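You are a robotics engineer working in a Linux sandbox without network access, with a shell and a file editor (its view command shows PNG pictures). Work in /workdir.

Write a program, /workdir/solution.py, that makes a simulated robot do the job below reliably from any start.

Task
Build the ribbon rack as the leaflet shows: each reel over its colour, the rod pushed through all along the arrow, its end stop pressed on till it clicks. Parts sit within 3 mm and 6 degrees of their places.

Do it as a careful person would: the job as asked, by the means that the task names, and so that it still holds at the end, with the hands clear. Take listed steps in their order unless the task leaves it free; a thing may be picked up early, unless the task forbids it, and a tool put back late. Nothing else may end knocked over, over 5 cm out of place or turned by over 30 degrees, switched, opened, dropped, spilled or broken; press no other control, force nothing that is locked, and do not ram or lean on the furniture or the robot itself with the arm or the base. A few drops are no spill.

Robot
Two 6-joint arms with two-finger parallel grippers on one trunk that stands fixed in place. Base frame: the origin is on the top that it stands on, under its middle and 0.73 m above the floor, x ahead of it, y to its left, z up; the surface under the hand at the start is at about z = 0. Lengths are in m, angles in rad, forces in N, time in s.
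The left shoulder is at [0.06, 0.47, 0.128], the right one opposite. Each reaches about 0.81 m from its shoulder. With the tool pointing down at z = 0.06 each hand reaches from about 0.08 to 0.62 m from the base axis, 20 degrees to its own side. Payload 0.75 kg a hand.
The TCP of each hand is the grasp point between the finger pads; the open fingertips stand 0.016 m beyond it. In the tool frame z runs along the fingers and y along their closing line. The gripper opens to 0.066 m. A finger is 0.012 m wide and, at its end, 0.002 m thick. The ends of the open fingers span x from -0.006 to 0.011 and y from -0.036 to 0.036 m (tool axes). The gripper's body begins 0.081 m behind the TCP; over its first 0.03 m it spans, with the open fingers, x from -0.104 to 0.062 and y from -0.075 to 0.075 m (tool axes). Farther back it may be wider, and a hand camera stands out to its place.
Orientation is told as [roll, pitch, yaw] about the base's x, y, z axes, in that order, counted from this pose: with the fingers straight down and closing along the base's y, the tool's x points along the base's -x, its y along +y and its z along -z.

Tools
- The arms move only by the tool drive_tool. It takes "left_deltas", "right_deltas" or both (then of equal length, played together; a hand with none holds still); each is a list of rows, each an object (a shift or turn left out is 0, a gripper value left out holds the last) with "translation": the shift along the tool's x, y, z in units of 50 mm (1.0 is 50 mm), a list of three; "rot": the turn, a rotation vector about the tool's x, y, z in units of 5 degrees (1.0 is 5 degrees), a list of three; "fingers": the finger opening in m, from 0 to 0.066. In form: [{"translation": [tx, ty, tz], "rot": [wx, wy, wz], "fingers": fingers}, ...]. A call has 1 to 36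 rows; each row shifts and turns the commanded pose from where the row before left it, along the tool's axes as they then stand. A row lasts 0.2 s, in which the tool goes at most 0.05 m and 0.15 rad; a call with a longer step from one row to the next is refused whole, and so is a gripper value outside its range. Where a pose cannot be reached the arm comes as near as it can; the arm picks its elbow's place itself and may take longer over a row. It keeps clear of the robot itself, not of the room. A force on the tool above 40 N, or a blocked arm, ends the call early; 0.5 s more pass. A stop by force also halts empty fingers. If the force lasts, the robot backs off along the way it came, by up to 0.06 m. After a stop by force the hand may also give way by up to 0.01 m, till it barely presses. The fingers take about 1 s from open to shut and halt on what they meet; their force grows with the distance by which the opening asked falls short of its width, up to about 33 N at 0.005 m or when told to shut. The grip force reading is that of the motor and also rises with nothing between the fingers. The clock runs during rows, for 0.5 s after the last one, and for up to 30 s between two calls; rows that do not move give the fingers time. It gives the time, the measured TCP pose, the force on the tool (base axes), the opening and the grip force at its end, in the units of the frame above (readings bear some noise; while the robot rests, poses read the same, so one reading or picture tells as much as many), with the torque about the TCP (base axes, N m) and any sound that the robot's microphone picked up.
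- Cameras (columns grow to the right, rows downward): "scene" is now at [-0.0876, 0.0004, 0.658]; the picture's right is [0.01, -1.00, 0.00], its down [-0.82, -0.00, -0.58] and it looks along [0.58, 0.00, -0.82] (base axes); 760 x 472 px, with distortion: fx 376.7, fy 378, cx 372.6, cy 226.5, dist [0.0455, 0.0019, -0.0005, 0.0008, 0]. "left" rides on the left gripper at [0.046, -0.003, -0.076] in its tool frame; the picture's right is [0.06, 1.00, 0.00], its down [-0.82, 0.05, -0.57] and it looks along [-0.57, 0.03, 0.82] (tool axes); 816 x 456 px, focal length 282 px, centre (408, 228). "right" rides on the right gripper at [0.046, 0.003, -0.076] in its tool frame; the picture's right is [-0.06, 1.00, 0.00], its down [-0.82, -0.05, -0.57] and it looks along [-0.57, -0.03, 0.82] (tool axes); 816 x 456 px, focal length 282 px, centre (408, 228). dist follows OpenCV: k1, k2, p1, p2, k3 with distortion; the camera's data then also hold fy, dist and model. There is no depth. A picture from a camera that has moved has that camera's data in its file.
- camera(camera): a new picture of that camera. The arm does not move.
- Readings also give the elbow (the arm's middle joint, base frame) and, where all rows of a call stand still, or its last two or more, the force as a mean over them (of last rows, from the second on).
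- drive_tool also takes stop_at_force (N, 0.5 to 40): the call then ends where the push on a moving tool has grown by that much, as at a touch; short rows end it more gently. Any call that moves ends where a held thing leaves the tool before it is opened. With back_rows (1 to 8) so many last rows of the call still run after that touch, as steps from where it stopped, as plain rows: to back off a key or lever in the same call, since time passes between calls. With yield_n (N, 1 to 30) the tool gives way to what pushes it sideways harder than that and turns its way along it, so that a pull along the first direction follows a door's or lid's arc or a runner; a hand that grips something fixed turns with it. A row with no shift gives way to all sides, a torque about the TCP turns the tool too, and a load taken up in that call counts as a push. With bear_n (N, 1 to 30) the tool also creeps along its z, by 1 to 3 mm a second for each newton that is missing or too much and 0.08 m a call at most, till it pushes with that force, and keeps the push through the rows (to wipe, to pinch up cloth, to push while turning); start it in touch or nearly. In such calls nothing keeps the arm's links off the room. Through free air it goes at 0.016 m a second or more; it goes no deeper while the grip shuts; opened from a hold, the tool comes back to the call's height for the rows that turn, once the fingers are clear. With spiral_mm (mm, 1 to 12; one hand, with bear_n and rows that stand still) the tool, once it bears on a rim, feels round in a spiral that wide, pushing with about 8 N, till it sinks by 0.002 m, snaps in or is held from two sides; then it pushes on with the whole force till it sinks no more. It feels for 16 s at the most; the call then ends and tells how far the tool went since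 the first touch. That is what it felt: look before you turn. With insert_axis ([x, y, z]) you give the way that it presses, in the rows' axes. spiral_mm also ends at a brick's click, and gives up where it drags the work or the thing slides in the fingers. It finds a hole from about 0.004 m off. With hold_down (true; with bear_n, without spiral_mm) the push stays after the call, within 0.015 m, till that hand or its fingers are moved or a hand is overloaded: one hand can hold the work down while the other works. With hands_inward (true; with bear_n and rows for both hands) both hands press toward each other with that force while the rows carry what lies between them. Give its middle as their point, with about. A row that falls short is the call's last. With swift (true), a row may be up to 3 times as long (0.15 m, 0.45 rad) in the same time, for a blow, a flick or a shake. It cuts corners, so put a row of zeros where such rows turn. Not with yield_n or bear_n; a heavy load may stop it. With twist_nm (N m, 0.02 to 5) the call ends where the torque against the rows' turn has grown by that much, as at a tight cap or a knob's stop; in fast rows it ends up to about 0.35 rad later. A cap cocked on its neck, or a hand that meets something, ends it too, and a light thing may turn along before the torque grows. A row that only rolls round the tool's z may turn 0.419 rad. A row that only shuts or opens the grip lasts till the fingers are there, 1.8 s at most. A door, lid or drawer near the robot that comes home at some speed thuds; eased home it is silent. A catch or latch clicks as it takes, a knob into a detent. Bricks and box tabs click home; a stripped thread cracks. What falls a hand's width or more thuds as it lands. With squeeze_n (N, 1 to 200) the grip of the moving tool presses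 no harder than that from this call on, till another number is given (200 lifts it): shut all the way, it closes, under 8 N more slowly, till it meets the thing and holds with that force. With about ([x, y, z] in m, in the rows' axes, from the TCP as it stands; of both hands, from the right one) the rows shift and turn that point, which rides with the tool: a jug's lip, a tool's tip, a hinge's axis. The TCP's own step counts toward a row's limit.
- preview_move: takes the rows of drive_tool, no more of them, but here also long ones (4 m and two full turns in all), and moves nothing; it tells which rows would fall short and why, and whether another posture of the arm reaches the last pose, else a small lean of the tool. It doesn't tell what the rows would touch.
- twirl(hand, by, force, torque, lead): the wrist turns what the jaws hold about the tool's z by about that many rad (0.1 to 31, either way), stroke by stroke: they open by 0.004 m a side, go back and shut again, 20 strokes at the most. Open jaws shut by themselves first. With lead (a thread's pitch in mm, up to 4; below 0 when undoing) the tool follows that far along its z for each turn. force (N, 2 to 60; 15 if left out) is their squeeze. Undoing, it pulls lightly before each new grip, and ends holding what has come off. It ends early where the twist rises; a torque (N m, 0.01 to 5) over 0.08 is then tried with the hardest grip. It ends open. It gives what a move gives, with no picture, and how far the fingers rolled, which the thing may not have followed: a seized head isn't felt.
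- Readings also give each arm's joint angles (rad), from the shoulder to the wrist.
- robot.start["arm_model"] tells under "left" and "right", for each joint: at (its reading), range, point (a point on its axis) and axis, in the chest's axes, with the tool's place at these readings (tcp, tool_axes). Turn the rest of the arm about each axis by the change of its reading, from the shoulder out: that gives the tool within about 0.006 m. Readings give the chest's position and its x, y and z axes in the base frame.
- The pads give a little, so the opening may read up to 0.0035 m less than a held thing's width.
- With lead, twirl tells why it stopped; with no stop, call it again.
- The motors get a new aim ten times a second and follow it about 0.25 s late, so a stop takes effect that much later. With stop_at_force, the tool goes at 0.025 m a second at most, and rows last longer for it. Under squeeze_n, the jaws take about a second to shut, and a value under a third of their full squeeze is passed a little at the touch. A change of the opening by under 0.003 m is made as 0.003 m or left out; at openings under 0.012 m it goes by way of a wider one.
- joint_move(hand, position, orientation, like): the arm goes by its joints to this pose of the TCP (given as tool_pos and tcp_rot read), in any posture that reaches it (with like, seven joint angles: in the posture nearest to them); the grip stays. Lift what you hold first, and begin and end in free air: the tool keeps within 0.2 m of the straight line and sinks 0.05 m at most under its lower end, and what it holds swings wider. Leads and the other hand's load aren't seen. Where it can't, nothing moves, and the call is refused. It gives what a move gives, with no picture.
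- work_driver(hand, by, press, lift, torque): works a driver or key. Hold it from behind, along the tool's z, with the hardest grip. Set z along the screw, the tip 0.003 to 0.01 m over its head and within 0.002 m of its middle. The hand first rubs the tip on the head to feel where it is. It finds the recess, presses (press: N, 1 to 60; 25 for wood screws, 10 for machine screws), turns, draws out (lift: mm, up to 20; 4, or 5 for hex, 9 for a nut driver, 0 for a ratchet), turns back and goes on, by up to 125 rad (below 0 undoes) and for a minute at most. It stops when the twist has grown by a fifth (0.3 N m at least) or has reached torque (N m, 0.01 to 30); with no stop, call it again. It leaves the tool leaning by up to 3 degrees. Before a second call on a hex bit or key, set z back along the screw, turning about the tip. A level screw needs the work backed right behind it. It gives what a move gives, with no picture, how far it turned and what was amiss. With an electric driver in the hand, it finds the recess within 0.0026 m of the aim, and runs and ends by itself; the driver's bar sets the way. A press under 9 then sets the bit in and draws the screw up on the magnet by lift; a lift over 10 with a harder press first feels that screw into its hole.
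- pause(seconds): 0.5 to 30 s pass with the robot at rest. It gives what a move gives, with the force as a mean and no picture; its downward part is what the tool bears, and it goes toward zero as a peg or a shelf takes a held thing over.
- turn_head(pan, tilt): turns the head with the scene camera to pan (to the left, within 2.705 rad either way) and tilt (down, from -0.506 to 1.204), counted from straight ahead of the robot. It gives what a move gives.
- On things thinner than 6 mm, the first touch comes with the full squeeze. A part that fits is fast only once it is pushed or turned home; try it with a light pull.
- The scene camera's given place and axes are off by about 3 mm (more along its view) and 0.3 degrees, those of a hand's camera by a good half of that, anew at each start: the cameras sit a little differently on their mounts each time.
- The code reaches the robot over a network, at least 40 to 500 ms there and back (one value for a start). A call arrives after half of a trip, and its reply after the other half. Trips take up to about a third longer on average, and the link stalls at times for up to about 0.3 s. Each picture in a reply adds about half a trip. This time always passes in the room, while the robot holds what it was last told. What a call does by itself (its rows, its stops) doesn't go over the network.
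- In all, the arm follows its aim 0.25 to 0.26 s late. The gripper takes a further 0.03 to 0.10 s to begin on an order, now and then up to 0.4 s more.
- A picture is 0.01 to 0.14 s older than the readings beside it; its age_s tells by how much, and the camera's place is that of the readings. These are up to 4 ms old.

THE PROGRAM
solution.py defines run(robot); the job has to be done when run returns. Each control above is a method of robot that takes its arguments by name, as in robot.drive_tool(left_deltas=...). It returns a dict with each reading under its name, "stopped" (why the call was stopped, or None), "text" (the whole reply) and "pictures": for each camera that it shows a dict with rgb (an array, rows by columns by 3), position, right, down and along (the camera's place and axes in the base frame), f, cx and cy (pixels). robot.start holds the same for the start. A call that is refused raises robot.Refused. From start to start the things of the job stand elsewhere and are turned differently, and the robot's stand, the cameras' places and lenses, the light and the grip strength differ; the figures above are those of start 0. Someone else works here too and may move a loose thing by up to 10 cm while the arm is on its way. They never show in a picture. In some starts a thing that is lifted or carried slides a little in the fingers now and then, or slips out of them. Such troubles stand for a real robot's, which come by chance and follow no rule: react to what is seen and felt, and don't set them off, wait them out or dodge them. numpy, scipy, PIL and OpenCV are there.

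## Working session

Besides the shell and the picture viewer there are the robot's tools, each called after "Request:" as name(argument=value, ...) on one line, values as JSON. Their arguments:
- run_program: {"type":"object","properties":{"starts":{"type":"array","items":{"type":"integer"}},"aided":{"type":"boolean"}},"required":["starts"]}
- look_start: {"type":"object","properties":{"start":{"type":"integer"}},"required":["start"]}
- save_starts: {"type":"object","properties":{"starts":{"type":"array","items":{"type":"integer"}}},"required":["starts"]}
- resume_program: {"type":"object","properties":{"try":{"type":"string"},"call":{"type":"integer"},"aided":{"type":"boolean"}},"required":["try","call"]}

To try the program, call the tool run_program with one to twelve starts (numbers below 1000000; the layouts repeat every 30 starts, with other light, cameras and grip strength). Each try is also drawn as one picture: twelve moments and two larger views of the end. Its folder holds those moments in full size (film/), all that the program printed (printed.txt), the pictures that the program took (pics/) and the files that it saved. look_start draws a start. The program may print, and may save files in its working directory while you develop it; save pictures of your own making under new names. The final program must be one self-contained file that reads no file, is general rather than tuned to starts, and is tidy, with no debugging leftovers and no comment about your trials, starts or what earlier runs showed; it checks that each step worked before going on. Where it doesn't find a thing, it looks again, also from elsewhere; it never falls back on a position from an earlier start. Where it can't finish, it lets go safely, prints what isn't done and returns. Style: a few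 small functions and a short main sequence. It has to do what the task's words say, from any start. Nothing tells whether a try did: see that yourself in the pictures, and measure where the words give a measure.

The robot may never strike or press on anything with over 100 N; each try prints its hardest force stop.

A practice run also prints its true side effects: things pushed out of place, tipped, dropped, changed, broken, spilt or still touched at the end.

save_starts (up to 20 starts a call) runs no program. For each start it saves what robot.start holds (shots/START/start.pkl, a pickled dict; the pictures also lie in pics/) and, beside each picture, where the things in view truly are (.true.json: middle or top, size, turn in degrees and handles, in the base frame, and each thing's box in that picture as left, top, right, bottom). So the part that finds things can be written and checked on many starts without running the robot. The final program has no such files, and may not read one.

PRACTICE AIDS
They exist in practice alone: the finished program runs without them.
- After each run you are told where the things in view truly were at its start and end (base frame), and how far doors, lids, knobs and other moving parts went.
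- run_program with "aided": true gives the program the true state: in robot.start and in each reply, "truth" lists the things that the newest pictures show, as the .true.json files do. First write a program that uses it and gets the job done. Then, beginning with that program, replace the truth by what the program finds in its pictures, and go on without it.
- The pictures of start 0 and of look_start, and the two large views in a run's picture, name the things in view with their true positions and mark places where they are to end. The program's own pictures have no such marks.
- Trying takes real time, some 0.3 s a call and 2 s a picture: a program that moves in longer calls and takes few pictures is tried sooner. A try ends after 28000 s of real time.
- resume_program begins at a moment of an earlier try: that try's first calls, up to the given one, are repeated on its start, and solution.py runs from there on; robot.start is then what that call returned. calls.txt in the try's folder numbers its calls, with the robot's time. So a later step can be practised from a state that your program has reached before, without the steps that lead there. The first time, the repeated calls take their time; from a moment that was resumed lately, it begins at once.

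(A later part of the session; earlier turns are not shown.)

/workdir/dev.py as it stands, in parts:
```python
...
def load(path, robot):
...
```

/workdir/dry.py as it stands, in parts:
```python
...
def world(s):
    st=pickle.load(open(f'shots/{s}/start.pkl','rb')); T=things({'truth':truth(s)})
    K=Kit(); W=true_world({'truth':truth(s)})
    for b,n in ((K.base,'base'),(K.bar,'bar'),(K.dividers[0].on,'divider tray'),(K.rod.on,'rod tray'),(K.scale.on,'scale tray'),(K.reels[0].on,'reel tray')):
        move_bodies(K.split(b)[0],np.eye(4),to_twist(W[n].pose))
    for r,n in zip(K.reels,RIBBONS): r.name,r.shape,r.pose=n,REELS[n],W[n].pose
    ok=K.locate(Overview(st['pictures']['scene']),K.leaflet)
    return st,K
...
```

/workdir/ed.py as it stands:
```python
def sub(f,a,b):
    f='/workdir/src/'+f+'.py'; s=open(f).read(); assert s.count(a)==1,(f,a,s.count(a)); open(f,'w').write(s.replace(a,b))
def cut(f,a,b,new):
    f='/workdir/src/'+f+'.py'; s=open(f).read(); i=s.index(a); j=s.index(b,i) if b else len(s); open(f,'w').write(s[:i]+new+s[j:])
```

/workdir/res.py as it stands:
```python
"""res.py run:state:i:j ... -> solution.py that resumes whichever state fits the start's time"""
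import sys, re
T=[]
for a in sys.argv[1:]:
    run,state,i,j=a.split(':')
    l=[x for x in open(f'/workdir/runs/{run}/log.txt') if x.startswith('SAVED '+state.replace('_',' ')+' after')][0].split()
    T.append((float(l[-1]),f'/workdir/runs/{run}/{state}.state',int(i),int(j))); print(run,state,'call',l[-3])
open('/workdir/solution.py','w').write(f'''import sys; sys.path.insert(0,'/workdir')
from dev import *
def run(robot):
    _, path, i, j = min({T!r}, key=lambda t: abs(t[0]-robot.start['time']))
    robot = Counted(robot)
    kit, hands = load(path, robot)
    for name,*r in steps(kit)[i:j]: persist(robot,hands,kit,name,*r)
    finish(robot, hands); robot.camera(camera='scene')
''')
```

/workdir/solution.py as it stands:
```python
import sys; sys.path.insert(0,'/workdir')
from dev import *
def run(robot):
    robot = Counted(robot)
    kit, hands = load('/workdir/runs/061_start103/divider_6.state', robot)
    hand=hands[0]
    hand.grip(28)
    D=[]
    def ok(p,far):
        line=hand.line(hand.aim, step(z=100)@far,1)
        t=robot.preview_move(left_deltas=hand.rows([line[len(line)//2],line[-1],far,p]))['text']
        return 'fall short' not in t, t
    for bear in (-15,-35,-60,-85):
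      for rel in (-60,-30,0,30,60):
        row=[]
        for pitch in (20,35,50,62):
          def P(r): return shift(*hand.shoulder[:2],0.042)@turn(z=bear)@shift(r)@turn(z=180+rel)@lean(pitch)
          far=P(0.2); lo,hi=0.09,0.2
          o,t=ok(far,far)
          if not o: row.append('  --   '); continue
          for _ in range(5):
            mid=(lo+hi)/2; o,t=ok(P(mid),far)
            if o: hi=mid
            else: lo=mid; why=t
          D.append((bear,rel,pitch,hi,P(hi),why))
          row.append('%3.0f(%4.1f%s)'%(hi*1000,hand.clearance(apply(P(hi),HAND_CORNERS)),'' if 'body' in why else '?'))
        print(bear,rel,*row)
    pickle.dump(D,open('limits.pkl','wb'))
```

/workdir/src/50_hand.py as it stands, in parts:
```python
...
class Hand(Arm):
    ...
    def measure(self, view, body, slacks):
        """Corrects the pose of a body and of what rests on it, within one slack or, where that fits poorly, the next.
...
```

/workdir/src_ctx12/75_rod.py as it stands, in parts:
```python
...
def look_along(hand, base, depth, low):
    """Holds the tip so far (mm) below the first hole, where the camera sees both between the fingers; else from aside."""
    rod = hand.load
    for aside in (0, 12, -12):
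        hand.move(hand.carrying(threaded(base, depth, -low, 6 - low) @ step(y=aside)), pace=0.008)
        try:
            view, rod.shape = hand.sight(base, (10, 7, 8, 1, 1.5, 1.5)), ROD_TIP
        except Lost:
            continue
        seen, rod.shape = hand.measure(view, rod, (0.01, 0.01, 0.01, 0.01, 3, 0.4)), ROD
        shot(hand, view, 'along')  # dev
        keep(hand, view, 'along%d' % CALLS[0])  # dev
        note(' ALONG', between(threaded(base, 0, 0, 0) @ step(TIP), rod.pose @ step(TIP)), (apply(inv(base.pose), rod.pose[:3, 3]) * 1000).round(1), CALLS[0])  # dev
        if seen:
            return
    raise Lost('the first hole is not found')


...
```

View /workdir/v/a.png

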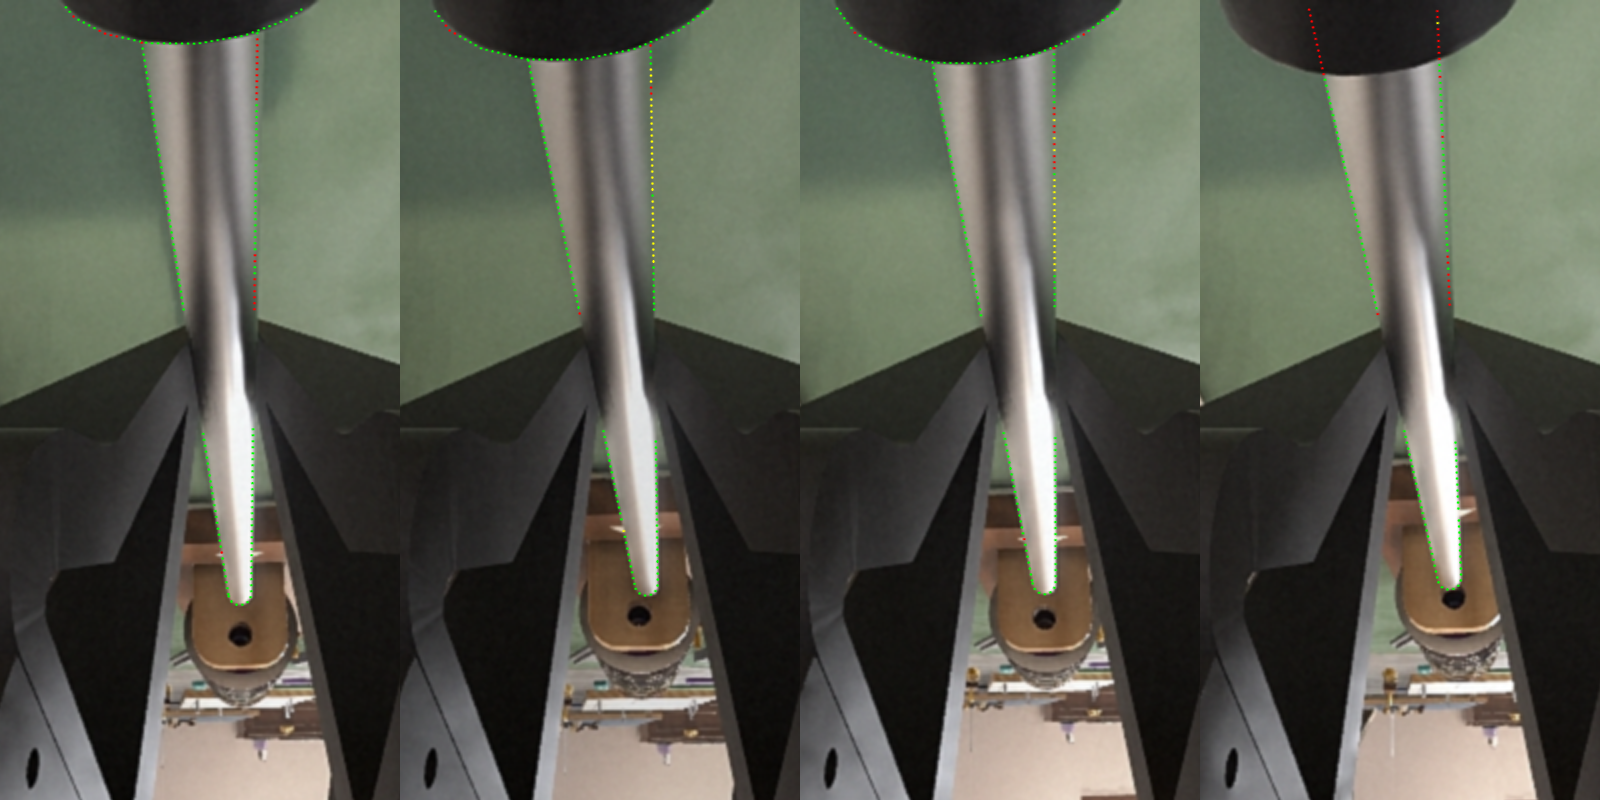

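```bash
cd /workdir; python3 - <<'E'
from ed import *
sub('75_rod','hand.measure(view, rod, (0.01, 0.01, 0.01, 0.01, 3, 0.4)), ROD','hand.measure(view, rod, [(0.01, 0.01, 0.01, 0.01, 3, yaw) for yaw in (0.4, 1.5)]), ROD')
E
cat > t51.py <<'E'
from dev import *
import dev
dev.note=lambda *a: print(*a)
for c in (622,635,637,639,654,667):
    hand,view=pickle.load(open(f'runs/061_start107/along{c}.view','rb')); view.rgb=np.float32(view.rgb); base=hand.world.base; rod=hand.load
    rod.shape=ROD_TIP
    hand.measure(view, rod, [(0.01, 0.01, 0.01, 0.01, 3, yaw) for yaw in (0.4, 1.5)])
E
python3 t51.py; cp full.py solution.py; cat full.py
```

```text
  measure right rod 0.9599842599460057 14 [-0.    -0.     0.    -0.     0.002 -0.002]
  measure right rod 0.08508422684722713 14 [-0.     0.    -0.    -0.002  1.386  0.022]
  measure right rod 0.9446876730237689 14 [-0.     0.     0.    -0.    -0.349  1.035]
  measure right rod 0.09178352231780688 12 [-0.     0.    -0.    -0.002  1.462  0.025]
  measure right rod 0.9543437787464687 14 [ 0.     0.     0.     0.    -0.422  1.045]
  measure right rod 0.11099266385038693 12 [-0.     0.    -0.    -0.003  1.449  0.023]
  measure right rod 0.966282308101654 14 [-0.     0.     0.     0.    -0.402  1.024]
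  measure right rod 0.9604308009147644 14 [-0.    -0.     0.    -0.     0.001  0.011]
  measure right rod 0.8771033712795803 14 [ 0.     0.    -0.     0.     0.142  0.231]
import sys; sys.path.insert(0,'/workdir')
from dev import *
_run=run
def run(robot):
    _run(robot); robot.camera(camera='scene')
```

```bash
cd /workdir; python3 res.py 061_start103:divider_6:5:6
```

```text
061_start103 divider_6 call 269
```

Request:
resume_program(try="061_start103", call=269, aided=true)

```text
start 103: the program ran to its end; ended at 664 s after 50 calls; force stops 0; side effects: none; picture: runs/064_start103/film.png
truly, at the start (base frame, m): rack base middle [0.36, -0.012, 0.021], turned -80.0 degrees; divider middle [0.177, 0.392, 0.037], turned -66.0 degrees; divider middle [0.195, 0.352, 0.037], turned -66.0 degrees; divider middle [0.213, 0.312, 0.037], turned -66.0 degrees; divider middle [0.231, 0.271, 0.037], turned -66.0 degrees; divider middle [0.248, 0.231, 0.037], turned -66.0 degrees; divider middle [0.266, 0.191, 0.037], turned -66.0 degrees; red ribbon reel middle [0.375, 0.31, 0.034], turned -17.0 degrees; yellow ribbon reel middle [0.424, 0.467, 0.034], turned -17.0 degrees; green ribbon reel middle [0.358, 0.257, 0.034], turned -17.0 degrees; blue ribbon reel middle [0.391, 0.362, 0.034], turned -17.0 degrees; purple ribbon reel middle [0.408, 0.415, 0.034], turned -17.0 degrees; reel rod middle [0.21, -0.339, 0.025], turned -9.0 degrees; guide bar middle [0.494, -0.4, 0.005], turned 158.0 degrees; brass inch scale middle [0.215, 0.028, 0.019], turned -102.0 degrees; black end stop middle [0.261, -0.345, 0.016], turned 171.0 degrees
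truly, at the end (base frame, m): rack base middle [0.36, -0.012, 0.021], turned -80.0 degrees; divider middle [0.359, 0.09, 0.041], turned 100.0 degrees; divider middle [0.367, 0.05, 0.041], turned 100.0 degrees; divider middle [0.373, 0.011, 0.041], turned -80.0 degrees; divider middle [0.381, -0.029, 0.041], turned -80.0 degrees; divider middle [0.388, -0.068, 0.041], turned -79.0 degrees; divider middle [0.395, -0.107, 0.041], turned -80.0 degrees; red ribbon reel middle [0.375, 0.31, 0.034], turned -17.0 degrees; yellow ribbon reel middle [0.424, 0.467, 0.034], turned -17.0 degrees; green ribbon reel middle [0.358, 0.257, 0.034], turned -17.0 degrees; blue ribbon reel middle [0.391, 0.362, 0.034], turned -17.0 degrees; purple ribbon reel middle [0.408, 0.415, 0.034], turned -17.0 degrees; reel rod middle [0.21, -0.339, 0.025], turned -9.0 degrees; guide bar middle [0.494, -0.4, 0.005], turned 158.0 degrees; brass inch scale middle [0.215, 0.028, 0.019], turned -102.0 degrees; black end stop middle [0.261, -0.345, 0.016], turned 171.0 degrees
```

```bash
cd /workdir; grep -v "back\|forth" runs/064_start103/log.txt | cut -c1-170; cp full.py solution.py
```

```text
SAVED divider 6 after call 269 time 550.10
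PLAN divider [('left', 8, -100)]
 WAY left 7.60 3.33 0.00 12 [-5.0, 7.0, 131.0, -17.0, 74.0, 160.0] [-68.0, 37.0, 86.0, 42.0, 58.0, -101.0]
  sight left divider tray 0.66 288 [-3.2 -8.5 4.0 2.7 -3.4 -0.8]
  sight left divider tray 0.69 308 [-0.3 -0.5 0.2 -0.0 -0.3 0.3]
  measure left divider 0.88 115 [0.1 -0.0 -0.0 0.1 -0.1 -0.2]
  [d000_pick call 279]
   settle 0 [0.9 2.2 -1.3 -0.8 0.0 0.4]
   settle 1 [-0.1 0.7 0.2 -0.3 0.0 0.3]
  at part [-1.7 0.6 0.6 0.3 0.5 -0.2]
  hold 10.90 [-0.0 -1.3 -0.2 -0.4 0.0 -0.0]
  sight left base 0.86 711 [-8.4 -7.6 0.9 0.5 -4.2 -2.1]
  measure left divider 0.72 88 [-0.1 0.0 0.0 0.0 0.1 -0.0]
  DOWN -7 [3.2 0.0 1.4 0.4 -1.0 0.4] [-0.3 -0.5  3.5] 293
  sight left base 0.77 600 [0.3 -0.7 -1.4 0.2 -0.0 0.0]
  measure left divider 0.80 88 [-0.1 1.8 0.0 0.0 0.1 -0.0]
  [d001_resting call 294]
  THEN resting [2.4 3.7 -0.0 -0.0 -0.8 0.5] 294
  sight left base 0.71 699 [0.2 0.0 1.3 0.1 0.1 0.2]
  measure left divider 0.79 87 [-0.0 -0.1 0.0 0.0 0.0 0.0]
  [d002_above call 297]
   settle 0 [3.1 -0.7 4.6 0.4 -0.8 0.1]
   settle 1 [0.0 0.9 1.3 0.2 -0.3 0.3]
   settle 2 [0.2 0.2 1.9 0.1 -0.2 0.2]
 START divider 0 [0.2 0.2 1.9 0.1 -0.2 0.2] 303
  DOWN 7 [0.9 0.9 10.3 0.4 -0.3 -0.1] [ 0.  -1.3  6.2] 304
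  DOWN 7 [0.9 -0.3 7.7 -0.1 -0.1 -0.2] [-5.2  7.9  2.8] 305
  DOWN 0.50 [0.4 -0.4 0.2 -0.1 0.1 -0.2] [-0.6 -2.5  4.1] 306
 INSERT ok divider 0
  sight left base 0.79 410 [-1.7 -0.1 0.8 -0.1 -0.1 -0.1]
  measure left divider 0.90 70 [0.2 1.1 -0.7 0.3 0.1 -0.3]
 SEATED divider True [0.2 1.1 -0.7 0.3 0.1 -0.3] 1.23 311
  [d003_seated call 311]
```

Request:
run_program(starts=[48,49,50,51,52,53,54,55,56,57,58,59], aided=true)

```text
start 48: the program ran to its end; ended at 1607 s after 881 calls; force stops 0; side effects: none; picture: runs/065_start48/film.png
truly, at the start (base frame, m): rack base middle [0.375, -0.071, 0.021], turned -91.0 degrees; divider middle [0.226, 0.346, 0.037], turned -89.0 degrees; divider middle [0.226, 0.302, 0.037], turned -89.0 degrees; divider middle [0.227, 0.258, 0.037], turned -89.0 degrees; divider middle [0.228, 0.214, 0.037], turned -89.0 degrees; divider middle [0.228, 0.17, 0.037], turned -89.0 degrees; divider middle [0.229, 0.126, 0.037], turned -89.0 degrees; red ribbon reel middle [0.393, 0.261, 0.034], turned 12.0 degrees; yellow ribbon reel middle [0.358, 0.423, 0.034], turned 12.0 degrees; green ribbon reel middle [0.404, 0.208, 0.034], turned 12.0 degrees; blue ribbon reel middle [0.381, 0.315, 0.034], turned 12.0 degrees; purple ribbon reel middle [0.369, 0.369, 0.034], turned 12.0 degrees; reel rod middle [0.251, -0.399, 0.025], turned 15.0 degrees; guide bar middle [0.531, -0.392, 0.005], turned -129.0 degrees; brass inch scale middle [0.205, -0.072, 0.019], turned -91.0 degrees; black end stop middle [0.3, -0.384, 0.016], turned -165.0 degrees
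truly, at the end (base frame, m): rack base middle [0.377, -0.069, 0.021], turned -91.0 degrees; divider middle [0.396, 0.031, 0.041], turned 90.0 degrees; divider middle [0.396, -0.009, 0.041], turned 90.0 degrees; divider middle [0.395, -0.049, 0.041], turned -90.0 degrees; divider middle [0.395, -0.089, 0.041], turned -91.0 degrees; divider middle [0.394, -0.129, 0.041], turned -91.0 degrees; divider middle [0.394, -0.169, 0.041], turned -91.0 degrees; red ribbon reel middle [0.396, 0.01, 0.053], turned 179.0 degrees; yellow ribbon reel middle [0.395, -0.029, 0.053], turned 180.0 degrees; green ribbon reel middle [0.394, -0.068, 0.053], turned 180.0 degrees; blue ribbon reel middle [0.394, -0.108, 0.053], turned 177.0 degrees; purple ribbon reel middle [0.393, -0.148, 0.053], turned 179.0 degrees; reel rod middle [0.394, -0.072, 0.056], turned -1.0 degrees; guide bar middle [0.349, -0.068, 0.031], turned 89.0 degrees; brass inch scale middle [0.328, -0.068, 0.025], turned -91.0 degrees; black end stop middle [0.396, 0.05, 0.056], turned -1.0 degrees

start 49: the program ran to its end; ended at 1131 s after 550 calls; force stops 1, the hardest at 45 N; side effects: rr divider1 is still touched; picture: runs/065_start49/film.png
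truly, at the start (base frame, m): rack base middle [0.394, -0.017, 0.021], turned -97.0 degrees; divider middle [0.131, 0.359, 0.037], turned -63.0 degrees; divider middle [0.151, 0.32, 0.037], turned -63.0 degrees; divider middle [0.171, 0.281, 0.037], turned -63.0 degrees; divider middle [0.191, 0.242, 0.037], turned -63.0 degrees; divider middle [0.211, 0.203, 0.037], turned -63.0 degrees; divider middle [0.232, 0.164, 0.037], turned -63.0 degrees; red ribbon reel middle [0.382, 0.307, 0.034], turned -9.0 degrees; yellow ribbon reel middle [0.409, 0.47, 0.034], turned -9.0 degrees; green ribbon reel middle [0.373, 0.253, 0.034], turned -9.0 degrees; blue ribbon reel middle [0.391, 0.361, 0.034], turned -9.0 degrees; purple ribbon reel middle [0.4, 0.416, 0.034], turned -9.0 degrees; reel rod middle [0.177, -0.313, 0.025], turned 16.0 degrees; guide bar middle [0.38, -0.305, 0.005], turned -62.0 degrees; brass inch scale middle [0.247, -0.038, 0.019], turned -69.0 degrees; black end stop middle [0.226, -0.298, 0.016], turned -164.0 degrees
truly, at the end (base frame, m): rack base middle [0.442, -0.008, 0.021], turned -115.0 degrees; divider middle [0.258, 0.288, 0.031], turned 68.0 degrees; divider middle [0.297, 0.344, 0.225], turned -12.0 degrees; divider middle [0.467, 0.003, 0.041], turned 65.0 degrees; divider middle [0.45, -0.034, 0.041], turned 65.0 degrees; divider middle [0.434, -0.07, 0.041], turned 65.0 degrees; divider middle [0.417, -0.107, 0.041], turned 65.0 degrees; red ribbon reel middle [0.382, 0.307, 0.034], turned -9.0 degrees; yellow ribbon reel middle [0.409, 0.47, 0.034], turned -9.0 degrees; green ribbon reel middle [0.373, 0.253, 0.034], turned -9.0 degrees; blue ribbon reel middle [0.391, 0.361, 0.034], turned -9.0 degrees; purple ribbon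 reel middle [0.4, 0.416, 0.034], turned -9.0 degrees; reel rod middle [0.177, -0.313, 0.025], turned 16.0 degrees; guide bar middle [0.38, -0.305, 0.005], turned -62.0 degrees; brass inch scale middle [0.247, -0.038, 0.019], turned -69.0 degrees; black end stop middle [0.226, -0.298, 0.016], turned -164.0 degrees
divider 6: the left arm was stopped: stopped in row 8 (left hand): the force on the tool passed its limit at 45 N (the readings are from after the stop); the commanded pose is now the measured one
divider 6: the divider does not go in
divider 6: the divider does not go in
divider 6: the divider does not go in
divider 6: the divider does not go in
Not done: divider 6, purple reel, blue reel, green reel, yellow reel, red reel, threading the rod, pushing the rod home, end stop, guide bar, scale (gave up after 5 attempts).

start 50: the program ran to its end; ended at 1800 s after 808 calls; force stops 0; side effects: none; picture: runs/065_start50/film.png
truly, at the start (base frame, m): rack base middle [0.389, 0.006, 0.021], turned -90.0 degrees; divider middle [0.193, 0.392, 0.037], turned -92.0 degrees; divider middle [0.191, 0.348, 0.037], turned -92.0 degrees; divider middle [0.19, 0.304, 0.037], turned -92.0 degrees; divider middle [0.188, 0.26, 0.037], turned -92.0 degrees; divider middle [0.187, 0.216, 0.037], turned -92.0 degrees; divider middle [0.186, 0.172, 0.037], turned -92.0 degrees; red ribbon reel middle [0.335, 0.293, 0.034], turned 10.0 degrees; yellow ribbon reel middle [0.305, 0.455, 0.034], turned 10.0 degrees; green ribbon reel middle [0.345, 0.238, 0.034], turned 10.0 degrees; blue ribbon reel middle [0.325, 0.347, 0.034], turned 10.0 degrees; purple ribbon reel middle [0.315, 0.401, 0.034], turned 10.0 degrees; reel rod middle [0.154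, -0.213, 0.025], turned -24.0 degrees; guide bar middle [0.476, -0.259, 0.005], turned 19.0 degrees; brass inch scale middle [0.198, 0.023, 0.019], turned -126.0 degrees; black end stop middle [0.201, -0.232, 0.016], turned 156.0 degrees
truly, at the end (base frame, m): rack base middle [0.39, 0.007, 0.021], turned -90.0 degrees; divider middle [0.409, 0.107, 0.041], turned -90.0 degrees; divider middle [0.409, 0.067, 0.041], turned 90.0 degrees; divider middle [0.408, 0.027, 0.041], turned 90.0 degrees; divider middle [0.408, -0.013, 0.041], turned 89.0 degrees; divider middle [0.408, -0.053, 0.041], turned -90.0 degrees; divider middle [0.408, -0.093, 0.041], turned -90.0 degrees; red ribbon reel middle [0.41, 0.087, 0.053], turned 180.0 degrees; yellow ribbon reel middle [0.409, 0.047, 0.053], turned -180.0 degrees; green ribbon reel middle [0.41, 0.008, 0.053], turned 180.0 degrees; blue ribbon reel middle [0.41, -0.031, 0.053], turned 179.0 degrees; purple ribbon reel middle [0.408, -0.072, 0.053], turned 180.0 degrees; reel rod middle [0.409, 0.005, 0.056], turned 0.0 degrees; guide bar middle [0.362, 0.008, 0.031], turned -90.0 degrees; brass inch scale middle [0.342, 0.008, 0.025], turned -90.0 degrees; black end stop middle [0.409, 0.127, 0.056], turned 180.0 degrees

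start 51: the program ran to its end; ended at 1648 s after 880 calls; force stops 1, the hardest at 40 N; side effects: none; picture: runs/065_start51/film.png
truly, at the start (base frame, m): rack base middle [0.342, -0.054, 0.021], turned -90.0 degrees; divider middle [0.218, 0.364, 0.037], turned -70.0 degrees; divider middle [0.234, 0.323, 0.037], turned -70.0 degrees; divider middle [0.249, 0.282, 0.037], turned -70.0 degrees; divider middle [0.264, 0.24, 0.037], turned -70.0 degrees; divider middle [0.279, 0.199, 0.037], turned -70.0 degrees; divider middle [0.295, 0.158, 0.037], turned -70.0 degrees; red ribbon reel middle [0.466, 0.238, 0.034], turned -14.0 degrees; yellow ribbon reel middle [0.507, 0.398, 0.034], turned -14.0 degrees; green ribbon reel middle [0.453, 0.185, 0.034], turned -14.0 degrees; blue ribbon reel middle [0.48, 0.292, 0.034], turned -14.0 degrees; purple ribbon reel middle [0.493, 0.345, 0.034], turned -14.0 degrees; reel rod middle [0.238, -0.393, 0.025], turned 17.0 degrees; guide bar middle [0.042, -0.217, 0.005], turned -97.0 degrees; brass inch scale middle [0.227, -0.089, 0.019], turned -98.0 degrees; black end stop middle [0.287, -0.377, 0.016], turned -163.0 degrees
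truly, at the end (base frame, m): rack base middle [0.343, -0.052, 0.021], turned -89.0 degrees; divider middle [0.358, 0.048, 0.041], turned 92.0 degrees; divider middle [0.36, 0.009, 0.041], turned 92.0 degrees; divider middle [0.361, -0.031, 0.041], turned 92.0 degrees; divider middle [0.361, -0.071, 0.041], turned 91.0 degrees; divider middle [0.362, -0.111, 0.041], turned 92.0 degrees; divider middle [0.363, -0.151, 0.041], turned 91.0 degrees; red ribbon reel middle [0.359, 0.027, 0.053], turned 1.0 degrees; yellow ribbon reel middle [0.36, -0.013, 0.053], turned -179.0 degrees; green ribbon reel middle [0.361, -0.05, 0.053], turned -178.0 degrees; blue ribbon reel middle [0.363, -0.089, 0.053], turned -179.0 degrees; purple ribbon reel middle [0.363, -0.131, 0.053], turned -179.0 degrees; reel rod middle [0.362, -0.054, 0.056], turned 1.0 degrees; guide bar middle [0.314, -0.053, 0.031], turned 91.0 degrees; brass inch scale middle [0.294, -0.053, 0.025], turned -89.0 degrees; black end stop middle [0.358, 0.068, 0.056], turned 1.0 degrees

start 52: the program ran to its end; ended at 1657 s after 859 calls; force stops 0; side effects: none; picture: runs/065_start52/film.png
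truly, at the start (base frame, m): rack base middle [0.366, -0.049, 0.021], turned -89.0 degrees; divider middle [0.226, 0.389, 0.037], turned -83.0 degrees; divider middle [0.231, 0.345, 0.037], turned -83.0 degrees; divider middle [0.236, 0.302, 0.037], turned -83.0 degrees; divider middle [0.242, 0.258, 0.037], turned -83.0 degrees; divider middle [0.247, 0.214, 0.037], turned -83.0 degrees; divider middle [0.252, 0.171, 0.037], turned -83.0 degrees; red ribbon reel middle [0.453, 0.218, 0.034], turned -10.0 degrees; yellow ribbon reel middle [0.482, 0.38, 0.034], turned -10.0 degrees; green ribbon reel middle [0.443, 0.164, 0.034], turned -10.0 degrees; blue ribbon reel middle [0.462, 0.272, 0.034], turned -10.0 degrees; purple ribbon reel middle [0.472, 0.326, 0.034], turned -10.0 degrees; reel rod middle [0.208, -0.355, 0.025], turned 23.0 degrees; guide bar middle [0.573, -0.397, 0.005], turned 2.0 degrees; brass inch scale middle [0.228, -0.084, 0.019], turned -88.0 degrees; black end stop middle [0.255, -0.333, 0.016], turned -157.0 degrees
truly, at the end (base frame, m): rack base middle [0.368, -0.045, 0.021], turned -89.0 degrees; divider middle [0.384, 0.055, 0.041], turned 91.0 degrees; divider middle [0.385, 0.015, 0.041], turned 91.0 degrees; divider middle [0.386, -0.025, 0.041], turned 91.0 degrees; divider middle [0.387, -0.065, 0.041], turned 91.0 degrees; divider middle [0.388, -0.105, 0.041], turned 91.0 degrees; divider middle [0.389, -0.145, 0.041], turned 91.0 degrees; red ribbon reel middle [0.385, 0.034, 0.053], turned 1.0 degrees; yellow ribbon reel middle [0.386, -0.005, 0.053], turned -179.0 degrees; green ribbon reel middle [0.387, -0.045, 0.053], turned -179.0 degrees; blue ribbon reel middle [0.389, -0.084, 0.053], turned -178.0 degrees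; purple ribbon reel middle [0.389, -0.124, 0.053], turned -179.0 degrees; reel rod middle [0.387, -0.047, 0.056], turned -179.0 degrees; guide bar middle [0.339, -0.046, 0.031], turned 91.0 degrees; brass inch scale middle [0.32, -0.046, 0.025], turned -89.0 degrees; black end stop middle [0.384, 0.074, 0.056], turned -179.0 degrees

start 53: the program ran to its end; ended at 2151 s after 1098 calls; force stops 0; side effects: none; picture: runs/065_start53/film.png
truly, at the start (base frame, m): rack base middle [0.342, 0.007, 0.021], turned -94.0 degrees; divider middle [0.108, 0.28, 0.037], turned -93.0 degrees; divider middle [0.105, 0.236, 0.037], turned -93.0 degrees; divider middle [0.103, 0.192, 0.037], turned -93.0 degrees; divider middle [0.101, 0.148, 0.037], turned -93.0 degrees; divider middle [0.099, 0.104, 0.037], turned -93.0 degrees; divider middle [0.097, 0.06, 0.037], turned -93.0 degrees; red ribbon reel middle [0.278, 0.273, 0.034], turned -4.0 degrees; yellow ribbon reel middle [0.288, 0.438, 0.034], turned -4.0 degrees; green ribbon reel middle [0.274, 0.218, 0.034], turned -4.0 degrees; blue ribbon reel middle [0.281, 0.328, 0.034], turned -4.0 degrees; purple ribbon reel middle [0.285, 0.383, 0.034], turned -4.0 degrees; reel rod middle [0.24, -0.341, 0.025], turned 6.0 degrees; guide bar middle [0.385, -0.378, 0.005], turned 86.0 degrees; brass inch scale middle [0.201, -0.055, 0.019], turned -96.0 degrees; black end stop middle [0.291, -0.334, 0.016], turned -174.0 degrees
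truly, at the end (base frame, m): rack base middle [0.342, 0.008, 0.021], turned -96.0 degrees; divider middle [0.369, 0.106, 0.041], turned 85.0 degrees; divider middle [0.365, 0.066, 0.041], turned 85.0 degrees; divider middle [0.361, 0.027, 0.041], turned 84.0 degrees; divider middle [0.358, -0.013, 0.041], turned 85.0 degrees; divider middle [0.354, -0.053, 0.041], turned 85.0 degrees; divider middle [0.35, -0.093, 0.041], turned 84.0 degrees; red ribbon reel middle [0.366, 0.085, 0.053], turned -5.0 degrees; yellow ribbon reel middle [0.363, 0.046, 0.053], turned -5.0 degrees; green ribbon reel middle [0.36, 0.008, 0.053], turned 175.0 degrees; blue ribbon reel middle [0.357, -0.031, 0.053], turned 175.0 degrees; purple ribbon reel middle [0.352, -0.072, 0.053], turned -5.0 degrees; reel rod middle [0.359, 0.004, 0.056], turned -5.0 degrees; guide bar middle [0.315, 0.011, 0.031], turned 84.0 degrees; brass inch scale middle [0.202, 0.153, 0.015], turned -96.0 degrees; black end stop middle [0.371, 0.125, 0.056], turned -5.0 degrees
scale: the scale does not go into the groove
scale: the scale does not go into the groove
scale: the scale does not go into the groove
scale: the scale does not go into the groove
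scale: the scale does not go into the groove
Not done: scale (gave up after 5 attempts).

start 54: the program ran to its end; ended at 109 s after 18 calls; force stops 0; side effects: none; picture: runs/065_start54/film.png
truly, at the start (base frame, m): rack base middle [0.285, -0.033, 0.021], turned -94.0 degrees; divider middle [0.207, 0.405, 0.037], turned -92.0 degrees; divider middle [0.206, 0.361, 0.037], turned -92.0 degrees; divider middle [0.204, 0.317, 0.037], turned -92.0 degrees; divider middle [0.203, 0.273, 0.037], turned -92.0 degrees; divider middle [0.202, 0.229, 0.037], turned -92.0 degrees; divider middle [0.2, 0.185, 0.037], turned -92.0 degrees; red ribbon reel middle [0.306, 0.23, 0.034], turned 6.0 degrees; yellow ribbon reel middle [0.288, 0.393, 0.034], turned 6.0 degrees; green ribbon reel middle [0.312, 0.175, 0.034], turned 6.0 degrees; blue ribbon reel middle [0.3, 0.284, 0.034], turned 6.0 degrees; purple ribbon reel middle [0.294, 0.339, 0.034], turned 6.0 degrees; reel rod middle [0.134, -0.246, 0.025], turned -1.0 degrees; guide bar middle [0.351, -0.398, 0.005], turned -25.0 degrees; brass inch scale middle [0.125, 0.031, 0.019], turned -63.0 degrees; black end stop middle [0.185, -0.245, 0.016], turned 179.0 degrees
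truly, at the end (base frame, m): rack base middle [0.285, -0.033, 0.021], turned -94.0 degrees; divider middle [0.207, 0.405, 0.037], turned -92.0 degrees; divider middle [0.206, 0.361, 0.037], turned -92.0 degrees; divider middle [0.204, 0.317, 0.037], turned -92.0 degrees; divider middle [0.203, 0.273, 0.037], turned -92.0 degrees; divider middle [0.202, 0.229, 0.037], turned -92.0 degrees; divider middle [0.2, 0.185, 0.037], turned -92.0 degrees; red ribbon reel middle [0.306, 0.23, 0.034], turned 6.0 degrees; yellow ribbon reel middle [0.288, 0.393, 0.034], turned 6.0 degrees; green ribbon reel middle [0.312, 0.175, 0.034], turned 6.0 degrees; blue ribbon reel middle [0.3, 0.284, 0.034], turned 6.0 degrees; purple ribbon reel middle [0.294, 0.339, 0.034], turned 6.0 degrees; reel rod middle [0.134, -0.246, 0.025], turned -1.0 degrees; guide bar middle [0.351, -0.398, 0.005], turned -25.0 degrees; brass inch scale middle [0.125, 0.031, 0.019], turned -63.0 degrees; black end stop middle [0.185, -0.245, 0.016], turned 179.0 degrees
Not done: the whole rack (the rod tray is not found).

start 55: the program ran to its end; ended at 1533 s after 849 calls; force stops 0; side effects: none; picture: runs/065_start55/film.png
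truly, at the start (base frame, m): rack base middle [0.383, -0.038, 0.021], turned -105.0 degrees; divider middle [0.207, 0.35, 0.037], turned -118.0 degrees; divider middle [0.186, 0.311, 0.037], turned -118.0 degrees; divider middle [0.166, 0.272, 0.037], turned -118.0 degrees; divider middle [0.145, 0.233, 0.037], turned -118.0 degrees; divider middle [0.124, 0.195, 0.037], turned -118.0 degrees; divider middle [0.104, 0.156, 0.037], turned -118.0 degrees; red ribbon reel middle [0.33, 0.229, 0.034], turned 2.0 degrees; yellow ribbon reel middle [0.325, 0.394, 0.034], turned 2.0 degrees; green ribbon reel middle [0.332, 0.174, 0.034], turned 2.0 degrees; blue ribbon reel middle [0.329, 0.284, 0.034], turned 2.0 degrees; purple ribbon reel middle [0.327, 0.339, 0.034], turned 2.0 degrees; reel rod middle [0.258, -0.401, 0.025], turned -1.0 degrees; guide bar middle [0.458, -0.476, 0.005], turned 26.0 degrees; brass inch scale middle [0.231, -0.007, 0.019], turned -64.0 degrees; black end stop middle [0.309, -0.4, 0.016], turned 179.0 degrees
truly, at the end (base frame, m): rack base middle [0.386, -0.035, 0.021], turned -104.0 degrees; divider middle [0.428, 0.058, 0.041], turned 76.0 degrees; divider middle [0.418, 0.019, 0.041], turned 75.0 degrees; divider middle [0.408, -0.02, 0.041], turned 75.0 degrees; divider middle [0.399, -0.059, 0.041], turned 75.0 degrees; divider middle [0.389, -0.097, 0.041], turned -105.0 degrees; divider middle [0.379, -0.136, 0.041], turned -105.0 degrees; red ribbon reel middle [0.422, 0.037, 0.053], turned 166.0 degrees; yellow ribbon reel middle [0.413, -0.002, 0.053], turned 166.0 degrees; green ribbon reel middle [0.404, -0.039, 0.053], turned 166.0 degrees; blue ribbon reel middle [0.393, -0.079, 0.053], turned 166.0 degrees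; purple ribbon reel middle [0.383, -0.117, 0.053], turned 166.0 degrees; reel rod middle [0.402, -0.043, 0.056], turned 166.0 degrees; guide bar middle [0.359, -0.028, 0.031], turned 76.0 degrees; brass inch scale middle [0.339, -0.023, 0.025], turned -104.0 degrees; black end stop middle [0.432, 0.075, 0.056], turned -14.0 degrees
blue reel: the blue reel does not sit right

start 56: the program ran to its end; ended at 1431 s after 812 calls; force stops 0; side effects: none; picture: runs/065_start56/film.png
truly, at the start (base frame, m): rack base middle [0.403, -0.052, 0.021], turned -96.0 degrees; divider middle [0.164, 0.319, 0.037], turned -75.0 degrees; divider middle [0.176, 0.276, 0.037], turned -75.0 degrees; divider middle [0.187, 0.234, 0.037], turned -75.0 degrees; divider middle [0.199, 0.191, 0.037], turned -75.0 degrees; divider middle [0.211, 0.149, 0.037], turned -75.0 degrees; divider middle [0.222, 0.107, 0.037], turned -75.0 degrees; red ribbon reel middle [0.409, 0.237, 0.034], turned -1.0 degrees; yellow ribbon reel middle [0.412, 0.402, 0.034], turned -1.0 degrees; green ribbon reel middle [0.409, 0.182, 0.034], turned -1.0 degrees; blue ribbon reel middle [0.41, 0.292, 0.034], turned -1.0 degrees; purple ribbon reel middle [0.411, 0.347, 0.034], turned -1.0 degrees; reel rod middle [0.286, -0.36, 0.025], turned -8.0 degrees; guide bar middle [0.484, -0.374, 0.005], turned -100.0 degrees; brass inch scale middle [0.23, -0.033, 0.019], turned -115.0 degrees; black end stop middle [0.337, -0.366, 0.016], turned 172.0 degrees
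truly, at the end (base frame, m): rack base middle [0.406, -0.048, 0.021], turned -95.0 degrees; divider middle [0.432, 0.05, 0.041], turned 86.0 degrees; divider middle [0.429, 0.01, 0.041], turned 86.0 degrees; divider middle [0.426, -0.03, 0.041], turned 85.0 degrees; divider middle [0.422, -0.069, 0.041], turned 85.0 degrees; divider middle [0.419, -0.109, 0.041], turned 85.0 degrees; divider middle [0.416, -0.149, 0.041], turned -95.0 degrees; red ribbon reel middle [0.43, 0.029, 0.053], turned 175.0 degrees; yellow ribbon reel middle [0.426, -0.01, 0.053], turned 175.0 degrees; green ribbon reel middle [0.424, -0.05, 0.053], turned 175.0 degrees; blue ribbon reel middle [0.42, -0.09, 0.053], turned 174.0 degrees; purple ribbon reel middle [0.416, -0.129, 0.053], turned 175.0 degrees; reel rod middle [0.423, -0.052, 0.056], turned -5.0 degrees; guide bar middle [0.379, -0.045, 0.031], turned -95.0 degrees; brass inch scale middle [0.358, -0.045, 0.025], turned -95.0 degrees; black end stop middle [0.434, 0.069, 0.056], turned 175.0 degrees

start 57: the program ran to its end; ended at 1560 s after 854 calls; force stops 0; side effects: none; picture: runs/065_start57/film.png
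truly, at the start (base frame, m): rack base middle [0.353, -0.002, 0.021], turned -84.0 degrees; divider middle [0.199, 0.405, 0.037], turned -77.0 degrees; divider middle [0.209, 0.362, 0.037], turned -77.0 degrees; divider middle [0.219, 0.319, 0.037], turned -77.0 degrees; divider middle [0.229, 0.277, 0.037], turned -77.0 degrees; divider middle [0.239, 0.234, 0.037], turned -77.0 degrees; divider middle [0.249, 0.191, 0.037], turned -77.0 degrees; red ribbon reel middle [0.391, 0.284, 0.034], turned 13.0 degrees; yellow ribbon reel middle [0.354, 0.445, 0.034], turned 13.0 degrees; green ribbon reel middle [0.404, 0.23, 0.034], turned 13.0 degrees; blue ribbon reel middle [0.379, 0.338, 0.034], turned 13.0 degrees; purple ribbon reel middle [0.367, 0.391, 0.034], turned 13.0 degrees; reel rod middle [0.277, -0.337, 0.025], turned 12.0 degrees; guide bar middle [0.464, -0.398, 0.005], turned 99.0 degrees; brass inch scale middle [0.227, -0.036, 0.019], turned -88.0 degrees; black end stop middle [0.327, -0.325, 0.016], turned -168.0 degrees
truly, at the end (base frame, m): rack base middle [0.354, 0.0, 0.021], turned -84.0 degrees; divider middle [0.361, 0.101, 0.041], turned 96.0 degrees; divider middle [0.365, 0.062, 0.041], turned 97.0 degrees; divider middle [0.37, 0.022, 0.041], turned 96.0 degrees; divider middle [0.374, -0.018, 0.041], turned 96.0 degrees; divider middle [0.378, -0.058, 0.041], turned 97.0 degrees; divider middle [0.383, -0.097, 0.041], turned 96.0 degrees; red ribbon reel middle [0.363, 0.08, 0.053], turned -173.0 degrees; yellow ribbon reel middle [0.368, 0.041, 0.053], turned -174.0 degrees; green ribbon reel middle [0.371, 0.002, 0.053], turned -174.0 degrees; blue ribbon reel middle [0.376, -0.037, 0.053], turned -175.0 degrees; purple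 ribbon reel middle [0.38, -0.077, 0.053], turned -174.0 degrees; reel rod middle [0.372, 0.0, 0.056], turned 6.0 degrees; guide bar middle [0.326, -0.002, 0.031], turned -84.0 degrees; brass inch scale middle [0.306, -0.004, 0.025], turned -84.0 degrees; black end stop middle [0.359, 0.12, 0.056], turned 6.0 degrees

start 58: the program ran to its end; ended at 1477 s after 864 calls; force stops 0; side effects: none; picture: runs/065_start58/film.png
truly, at the start (base frame, m): rack base middle [0.373, -0.035, 0.021], turned -83.0 degrees; divider middle [0.226, 0.395, 0.037], turned -97.0 degrees; divider middle [0.22, 0.352, 0.037], turned -97.0 degrees; divider middle [0.214, 0.308, 0.037], turned -97.0 degrees; divider middle [0.209, 0.264, 0.037], turned -97.0 degrees; divider middle [0.203, 0.221, 0.037], turned -97.0 degrees; divider middle [0.197, 0.177, 0.037], turned -97.0 degrees; red ribbon reel middle [0.356, 0.255, 0.034], turned -4.0 degrees; yellow ribbon reel middle [0.368, 0.42, 0.034], turned -4.0 degrees; green ribbon reel middle [0.352, 0.201, 0.034], turned -4.0 degrees; blue ribbon reel middle [0.36, 0.31, 0.034], turned -4.0 degrees; purple ribbon reel middle [0.364, 0.365, 0.034], turned -4.0 degrees; reel rod middle [0.29, -0.386, 0.025], turned 2.0 degrees; guide bar middle [0.518, -0.424, 0.005], turned 109.0 degrees; brass inch scale middle [0.245, -0.104, 0.019], turned -70.0 degrees; black end stop middle [0.341, -0.383, 0.016], turned -178.0 degrees
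truly, at the end (base frame, m): rack base middle [0.371, -0.03, 0.021], turned -83.0 degrees; divider middle [0.377, 0.071, 0.041], turned -83.0 degrees; divider middle [0.382, 0.031, 0.041], turned 97.0 degrees; divider middle [0.387, -0.008, 0.041], turned 97.0 degrees; divider middle [0.391, -0.048, 0.041], turned 97.0 degrees; divider middle [0.396, -0.088, 0.041], turned -83.0 degrees; divider middle [0.401, -0.128, 0.041], turned -83.0 degrees; red ribbon reel middle [0.38, 0.051, 0.053], turned -173.0 degrees; yellow ribbon reel middle [0.385, 0.013, 0.053], turned -174.0 degrees; green ribbon reel middle [0.39, -0.026, 0.053], turned -173.0 degrees; blue ribbon reel middle [0.394, -0.066, 0.053], turned -173.0 degrees; purple ribbon reel middle [0.399, -0.105, 0.053], turned -173.0 degrees; reel rod middle [0.39, -0.033, 0.056], turned 7.0 degrees; guide bar middle [0.342, -0.034, 0.031], turned -83.0 degrees; brass inch scale middle [0.323, -0.036, 0.025], turned -83.0 degrees; black end stop middle [0.376, 0.088, 0.056], turned 7.0 degrees

start 59: the program ran to its end; ended at 1298 s after 698 calls; force stops 0; side effects: none; picture: runs/065_start59/film.png
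truly, at the start (base frame, m): rack base middle [0.359, -0.062, 0.021], turned -88.0 degrees; divider middle [0.099, 0.328, 0.037], turned -73.0 degrees; divider middle [0.111, 0.286, 0.037], turned -73.0 degrees; divider middle [0.124, 0.244, 0.037], turned -73.0 degrees; divider middle [0.137, 0.202, 0.037], turned -73.0 degrees; divider middle [0.15, 0.16, 0.037], turned -73.0 degrees; divider middle [0.163, 0.118, 0.037], turned -73.0 degrees; red ribbon reel middle [0.367, 0.247, 0.034], turned -20.0 degrees; yellow ribbon reel middle [0.424, 0.402, 0.034], turned -20.0 degrees; green ribbon reel middle [0.348, 0.195, 0.034], turned -20.0 degrees; blue ribbon reel middle [0.386, 0.298, 0.034], turned -20.0 degrees; purple ribbon reel middle [0.405, 0.35, 0.034], turned -20.0 degrees; reel rod middle [0.182, -0.381, 0.025], turned 0.0 degrees; guide bar middle [0.415, -0.377, 0.005], turned 95.0 degrees; brass inch scale middle [0.219, -0.04, 0.019], turned -82.0 degrees; black end stop middle [0.233, -0.38, 0.016], turned 180.0 degrees
truly, at the end (base frame, m): rack base middle [0.359, -0.062, 0.021], turned -88.0 degrees; divider middle [0.374, 0.038, 0.041], turned 92.0 degrees; divider middle [0.375, -0.001, 0.041], turned 92.0 degrees; divider middle [0.376, -0.041, 0.041], turned 92.0 degrees; divider middle [0.378, -0.081, 0.041], turned 92.0 degrees; divider middle [0.379, -0.121, 0.041], turned 92.0 degrees; divider middle [0.381, -0.161, 0.041], turned -88.0 degrees; red ribbon reel middle [0.374, 0.019, 0.051], turned -178.0 degrees; yellow ribbon reel middle [0.376, -0.02, 0.052], turned -178.0 degrees; green ribbon reel middle [0.377, -0.063, 0.051], turned -178.0 degrees; blue ribbon reel middle [0.379, -0.103, 0.051], turned -178.0 degrees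; purple ribbon reel middle [0.38, -0.143, 0.051], turned -178.0 degrees; reel rod middle [0.182, -0.381, 0.025], turned 0.0 degrees; guide bar middle [0.415, -0.377, 0.005], turned 95.0 degrees; brass inch scale middle [0.219, -0.04, 0.019], turned -82.0 degrees; black end stop middle [0.233, -0.38, 0.016], turned 180.0 degrees
threading the rod: the right arm finds no way to reach the rod and its place
threading the rod: the right arm finds no way to reach the rod and its place
threading the rod: the right arm finds no way to reach the rod and its place
threading the rod: the right arm finds no way to reach the rod and its place
threading the rod: the right arm finds no way to reach the rod and its place
Not done: threading the rod, pushing the rod home, end stop, guide bar, scale (gave up after 5 attempts).
```

```bash
cd /workdir; echo == 49; awk '/SAVED divider 6 after/{f=1} /trouble2/{f=0} f' runs/065_start49/log.txt | grep -v "back\|forth\|find\|settle" | cut -c1-190 | head -48; echo == 54; cat runs/065_start54/log.txt | cut -c1-120 | head -20; echo == 59; awk '/SAVED threading the rod after/{f=1} /trouble1/{f=0} f' runs/065_start59/log.txt | cut -c1-150 | tr '\n' ' '; echo; echo == 51; grep -B6 -A3 "STOPPED" runs/065_start51/log.txt | cut -c1-220 | grep -v "back\|forth" | head -30
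```

```text
== 49
SAVED divider 6 after call 254 time 524.70
PLAN divider [('left', -8, -100)]
 WAY left -7.59 9 0.00 46 [-60.0, 0.0, 134.0, 1.0, 70.0, 2.0] [-39.0, 43.0, 71.0, -26.0, 55.0, -109.0]
  sight left divider tray 0.53 270 [-4.5 -0.6 1.7 -0.7 -2.6 1.3]
  sight left divider tray 0.52 295 [-0.3 -0.3 -1.0 -0.1 -0.1 0.1]
  measure left divider 0.91 61 [0.2 0.0 0.0 -0.0 -0.2 0.2]
  [d026_pick call 263]
  at part [-0.5 0.1 0.2 -0.2 0.2 -0.3]
  hold 45.00 [0.6 0.0 0.0 0.0 -0.2 0.0]
  sight left base 0.75 609 [-0.8 1.6 -4.2 -1.1 -0.9 -2.0]
  measure left divider 0.62 105 [0.4 0.1 0.0 0.0 0.2 -0.4]
  DOWN -7 [-3.8 2.7 -1.2 0.1 0.7 -0.2] [-0.2  1.7 11.2] 274
  sight left base 0.68 676 [0.6 0.6 0.3 0.1 -0.5 0.2]
  measure left divider 0.45 100 [-0.8 0.2 -0.0 0.0 -0.4 -0.1]
  [d027_resting call 275]
  THEN resting [-4.5 2.3 0.0 -0.0 0.8 -0.1] 275
  sight left base 0.02 591 [-0.0 -0.3 0.0 0.1 0.0 -0.1]
  sight left base 0.66 635 [-5.5 -34.5 -2.4 -3.5 -0.2 7.8]
  measure left divider 0.79 82 [0.4 -0.0 -0.0 0.0 -1.0 -0.0]
  [d028_above call 278]
 START divider 0 [-12.5 9.3 4.0 -0.0 0.2 -1.8] 294
   STOPPED 295 stopped in row 8 (left hand): the force on the tool passed its limit at 45 N (the readings are from after the stop); the commanded pose is now the measured one
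time: 611.0
left_tool_pos: [0.4471, 0.0678, 0.0674]
left_tcp_rot: [-0.058, 0.447, 1.264]
left_contact_force: [-1.9, 1.0, 1.3]
left_torque: [-0.05, -0.18, 0.18]
left_gripper_width: 0.045
left_finger_force: 24.8
left_joint angles: [0.667, 0.63, 0.0, 1.237, 0.447, 1.093, 1.77]
left_elbow: [0.2369, 0.33
TROUBLE divider 6 the left arm was stopped: stopped in row 8 (left hand): the force on the tool passed its limit at 45 N (the readings are from after the stop); the commanded pose is now the
SAVED divider 6 trouble1 after call 295 time 611.00
  [d029_scene call 303]
  sight left base 0.40 516 [5.1 20.0 1.9 -0.2 0.1 -10.9]
  measure left divider 0.51 81 [0.0 0.0 -0.0 0.0 -0.1 -0.1]
  DOWN -7 [1.1 -15.0 29.4 -5.4 1.3 -0.3] [10.7 -6.1  8.5] 306
  sight left base 0.31 561 [0.9 2.0 -1.5 0.5 0.2 0.5]
  measure left divider 0.16 84 [-0.2 -0.4 0.0 -0.0 0.0 -0.1]
  [d030_resting call 307]
  THEN resting [1.0 -17.1 0.0 -0.0 1.0 -0.1] 307
  sight left base 0.40 553 [-0.1 0.7 3.2 1.3 -0.5 0.3]
  measure left divider 0.18 97 [1.1 -0.0 0.0 -0.0 -0.3 -0.0]
  [d031_above call 310]
 START divider 0 [0.1 0.2 -2.2 0.4 -0.2 -0.1] 314
  DOWN 7 [-2.3 -2.2 9.6 -0.3 0.6 -0.3] [ 7.8 -4.2  8.5] 315
  DOWN 0.50 [-2.8 -4.4 9.3 -1.0 1.1 -0.7] [ 7.5 -3.5 13.4] 316
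  DOWN 7 [-1.0 -1.4 13.4 -0.6 0.0 -0.5] [11.5 -8.9 -2.3] 317
== 54
calibrate 0.81 [-0.1 1.6 -1.1 -0.1 0.1 0.1]
calibrate 0.94 [1.4 -0.2 1.5 -0.0 0.0 -0.1]
   find base 15097 0.73 0.53 0.73 0.72
   find guide bar 14728 0.55 0.54 0.54 0.54
   find divider tray 14686 0.66 0.66 0.46 0.45
   find rod tray 14199 0.50 0.48 0.49 0.50
   find scale holder 14298 0.49 0.52 0.51 0.51
   find reel tray 14484 0.49 0.48 0.49 0.52
[[-0.36 -0.4  -0.45 -0.42 -0.34]
 [-0.32 -0.38 -0.44 -0.31 -0.28]
 [-0.34 -0.4  -0.45 -0.33 -0.3 ]
 [-0.35 -0.42 -0.47 -0.34 -0.31]
 [-0.42 -0.5  -0.53 -0.4  -0.37]]
   find reel tray 2 0.37 0.38 0.42 0.39
  [d000_scene call 5]
   find guide bar 9315 0.36 0.32 0.35 0.32
   find rod tray 9216 0.51 0.50 0.51 0.51
   find scale holder 9457 0.48 0.49 0.47 0.43
   find reel tray 9513 0.39 0.41 0.38 0.39
  [d001_scene call 7]
== 59
SAVED threading the rod after call 549 time 1107.20  refused -4.30  refused -4.61  refused -4.91  refused -5.80  refused -5.80  refused -6.11  refused -6.11  refused -6.41  refused -6.41  refused -6.79  refused -7.08  refused -7.34  refused -8.29  refused -8.29  refused -8.58  refused -8.58  refused -8.84  refused -8.84  refused -11.26  refused -11.85 TROUBLE threading the rod the right arm finds no way to reach the rod and its place 
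== 51
   settle 0 [-0.1 -1.4 0.7 0.5 0.0 0.0]
  at part [0.6 -1.0 -0.0 0.2 -0.0 -0.2]
  opening 25.50 rise 1.50
  opening 23.40 rise 3
   STOPPED 713 stopped in row 1 (right hand): the force on the tool passed its limit at 40 N (the readings are from after the stop); the commanded pose is now the measured one
  hold 20.60 [-0.1 0.0 -3.0 0.0 -0.1 0.0]
  sight right base 0.76 350 [3.5 -0.2 -4.0 5.8 -0.9 0.6]
  measure right end stop 0.50 78 [1.7 -0.1 1.1 -0.0 -0.2 -0.0]
--
   settle 2 [-0.0 0.3 1.2 0.1 -0.0 -0.2]
 START guide bar 1 [-0.0 0.3 1.2 0.1 -0.0 -0.2] 826
  DOWN 9 [0.9 0.0 8.8 -0.0 -0.2 0.1] [-0.5 -0.5  3.5] 827
  DOWN 1 [1.0 0.1 7.7 0.2 -0.1 0.2] [-2.1 -2.3 16.4] 828
   STOPPED 829 stopped in row 3 (right hand): it sank and bears again, or is held from two sides; the commanded pose is now the measured one
  SPIRAL [-0.8 -1.4 -8. ] stopped in row 3 (right hand): it sank and bears again, or is held from two sides; the commanded pose is now the measured one
 INSERT ok guide bar 1
  sight right base 0.78 343 [0.8 4.0 -3.3 0.3 -0.8 0.8]
```

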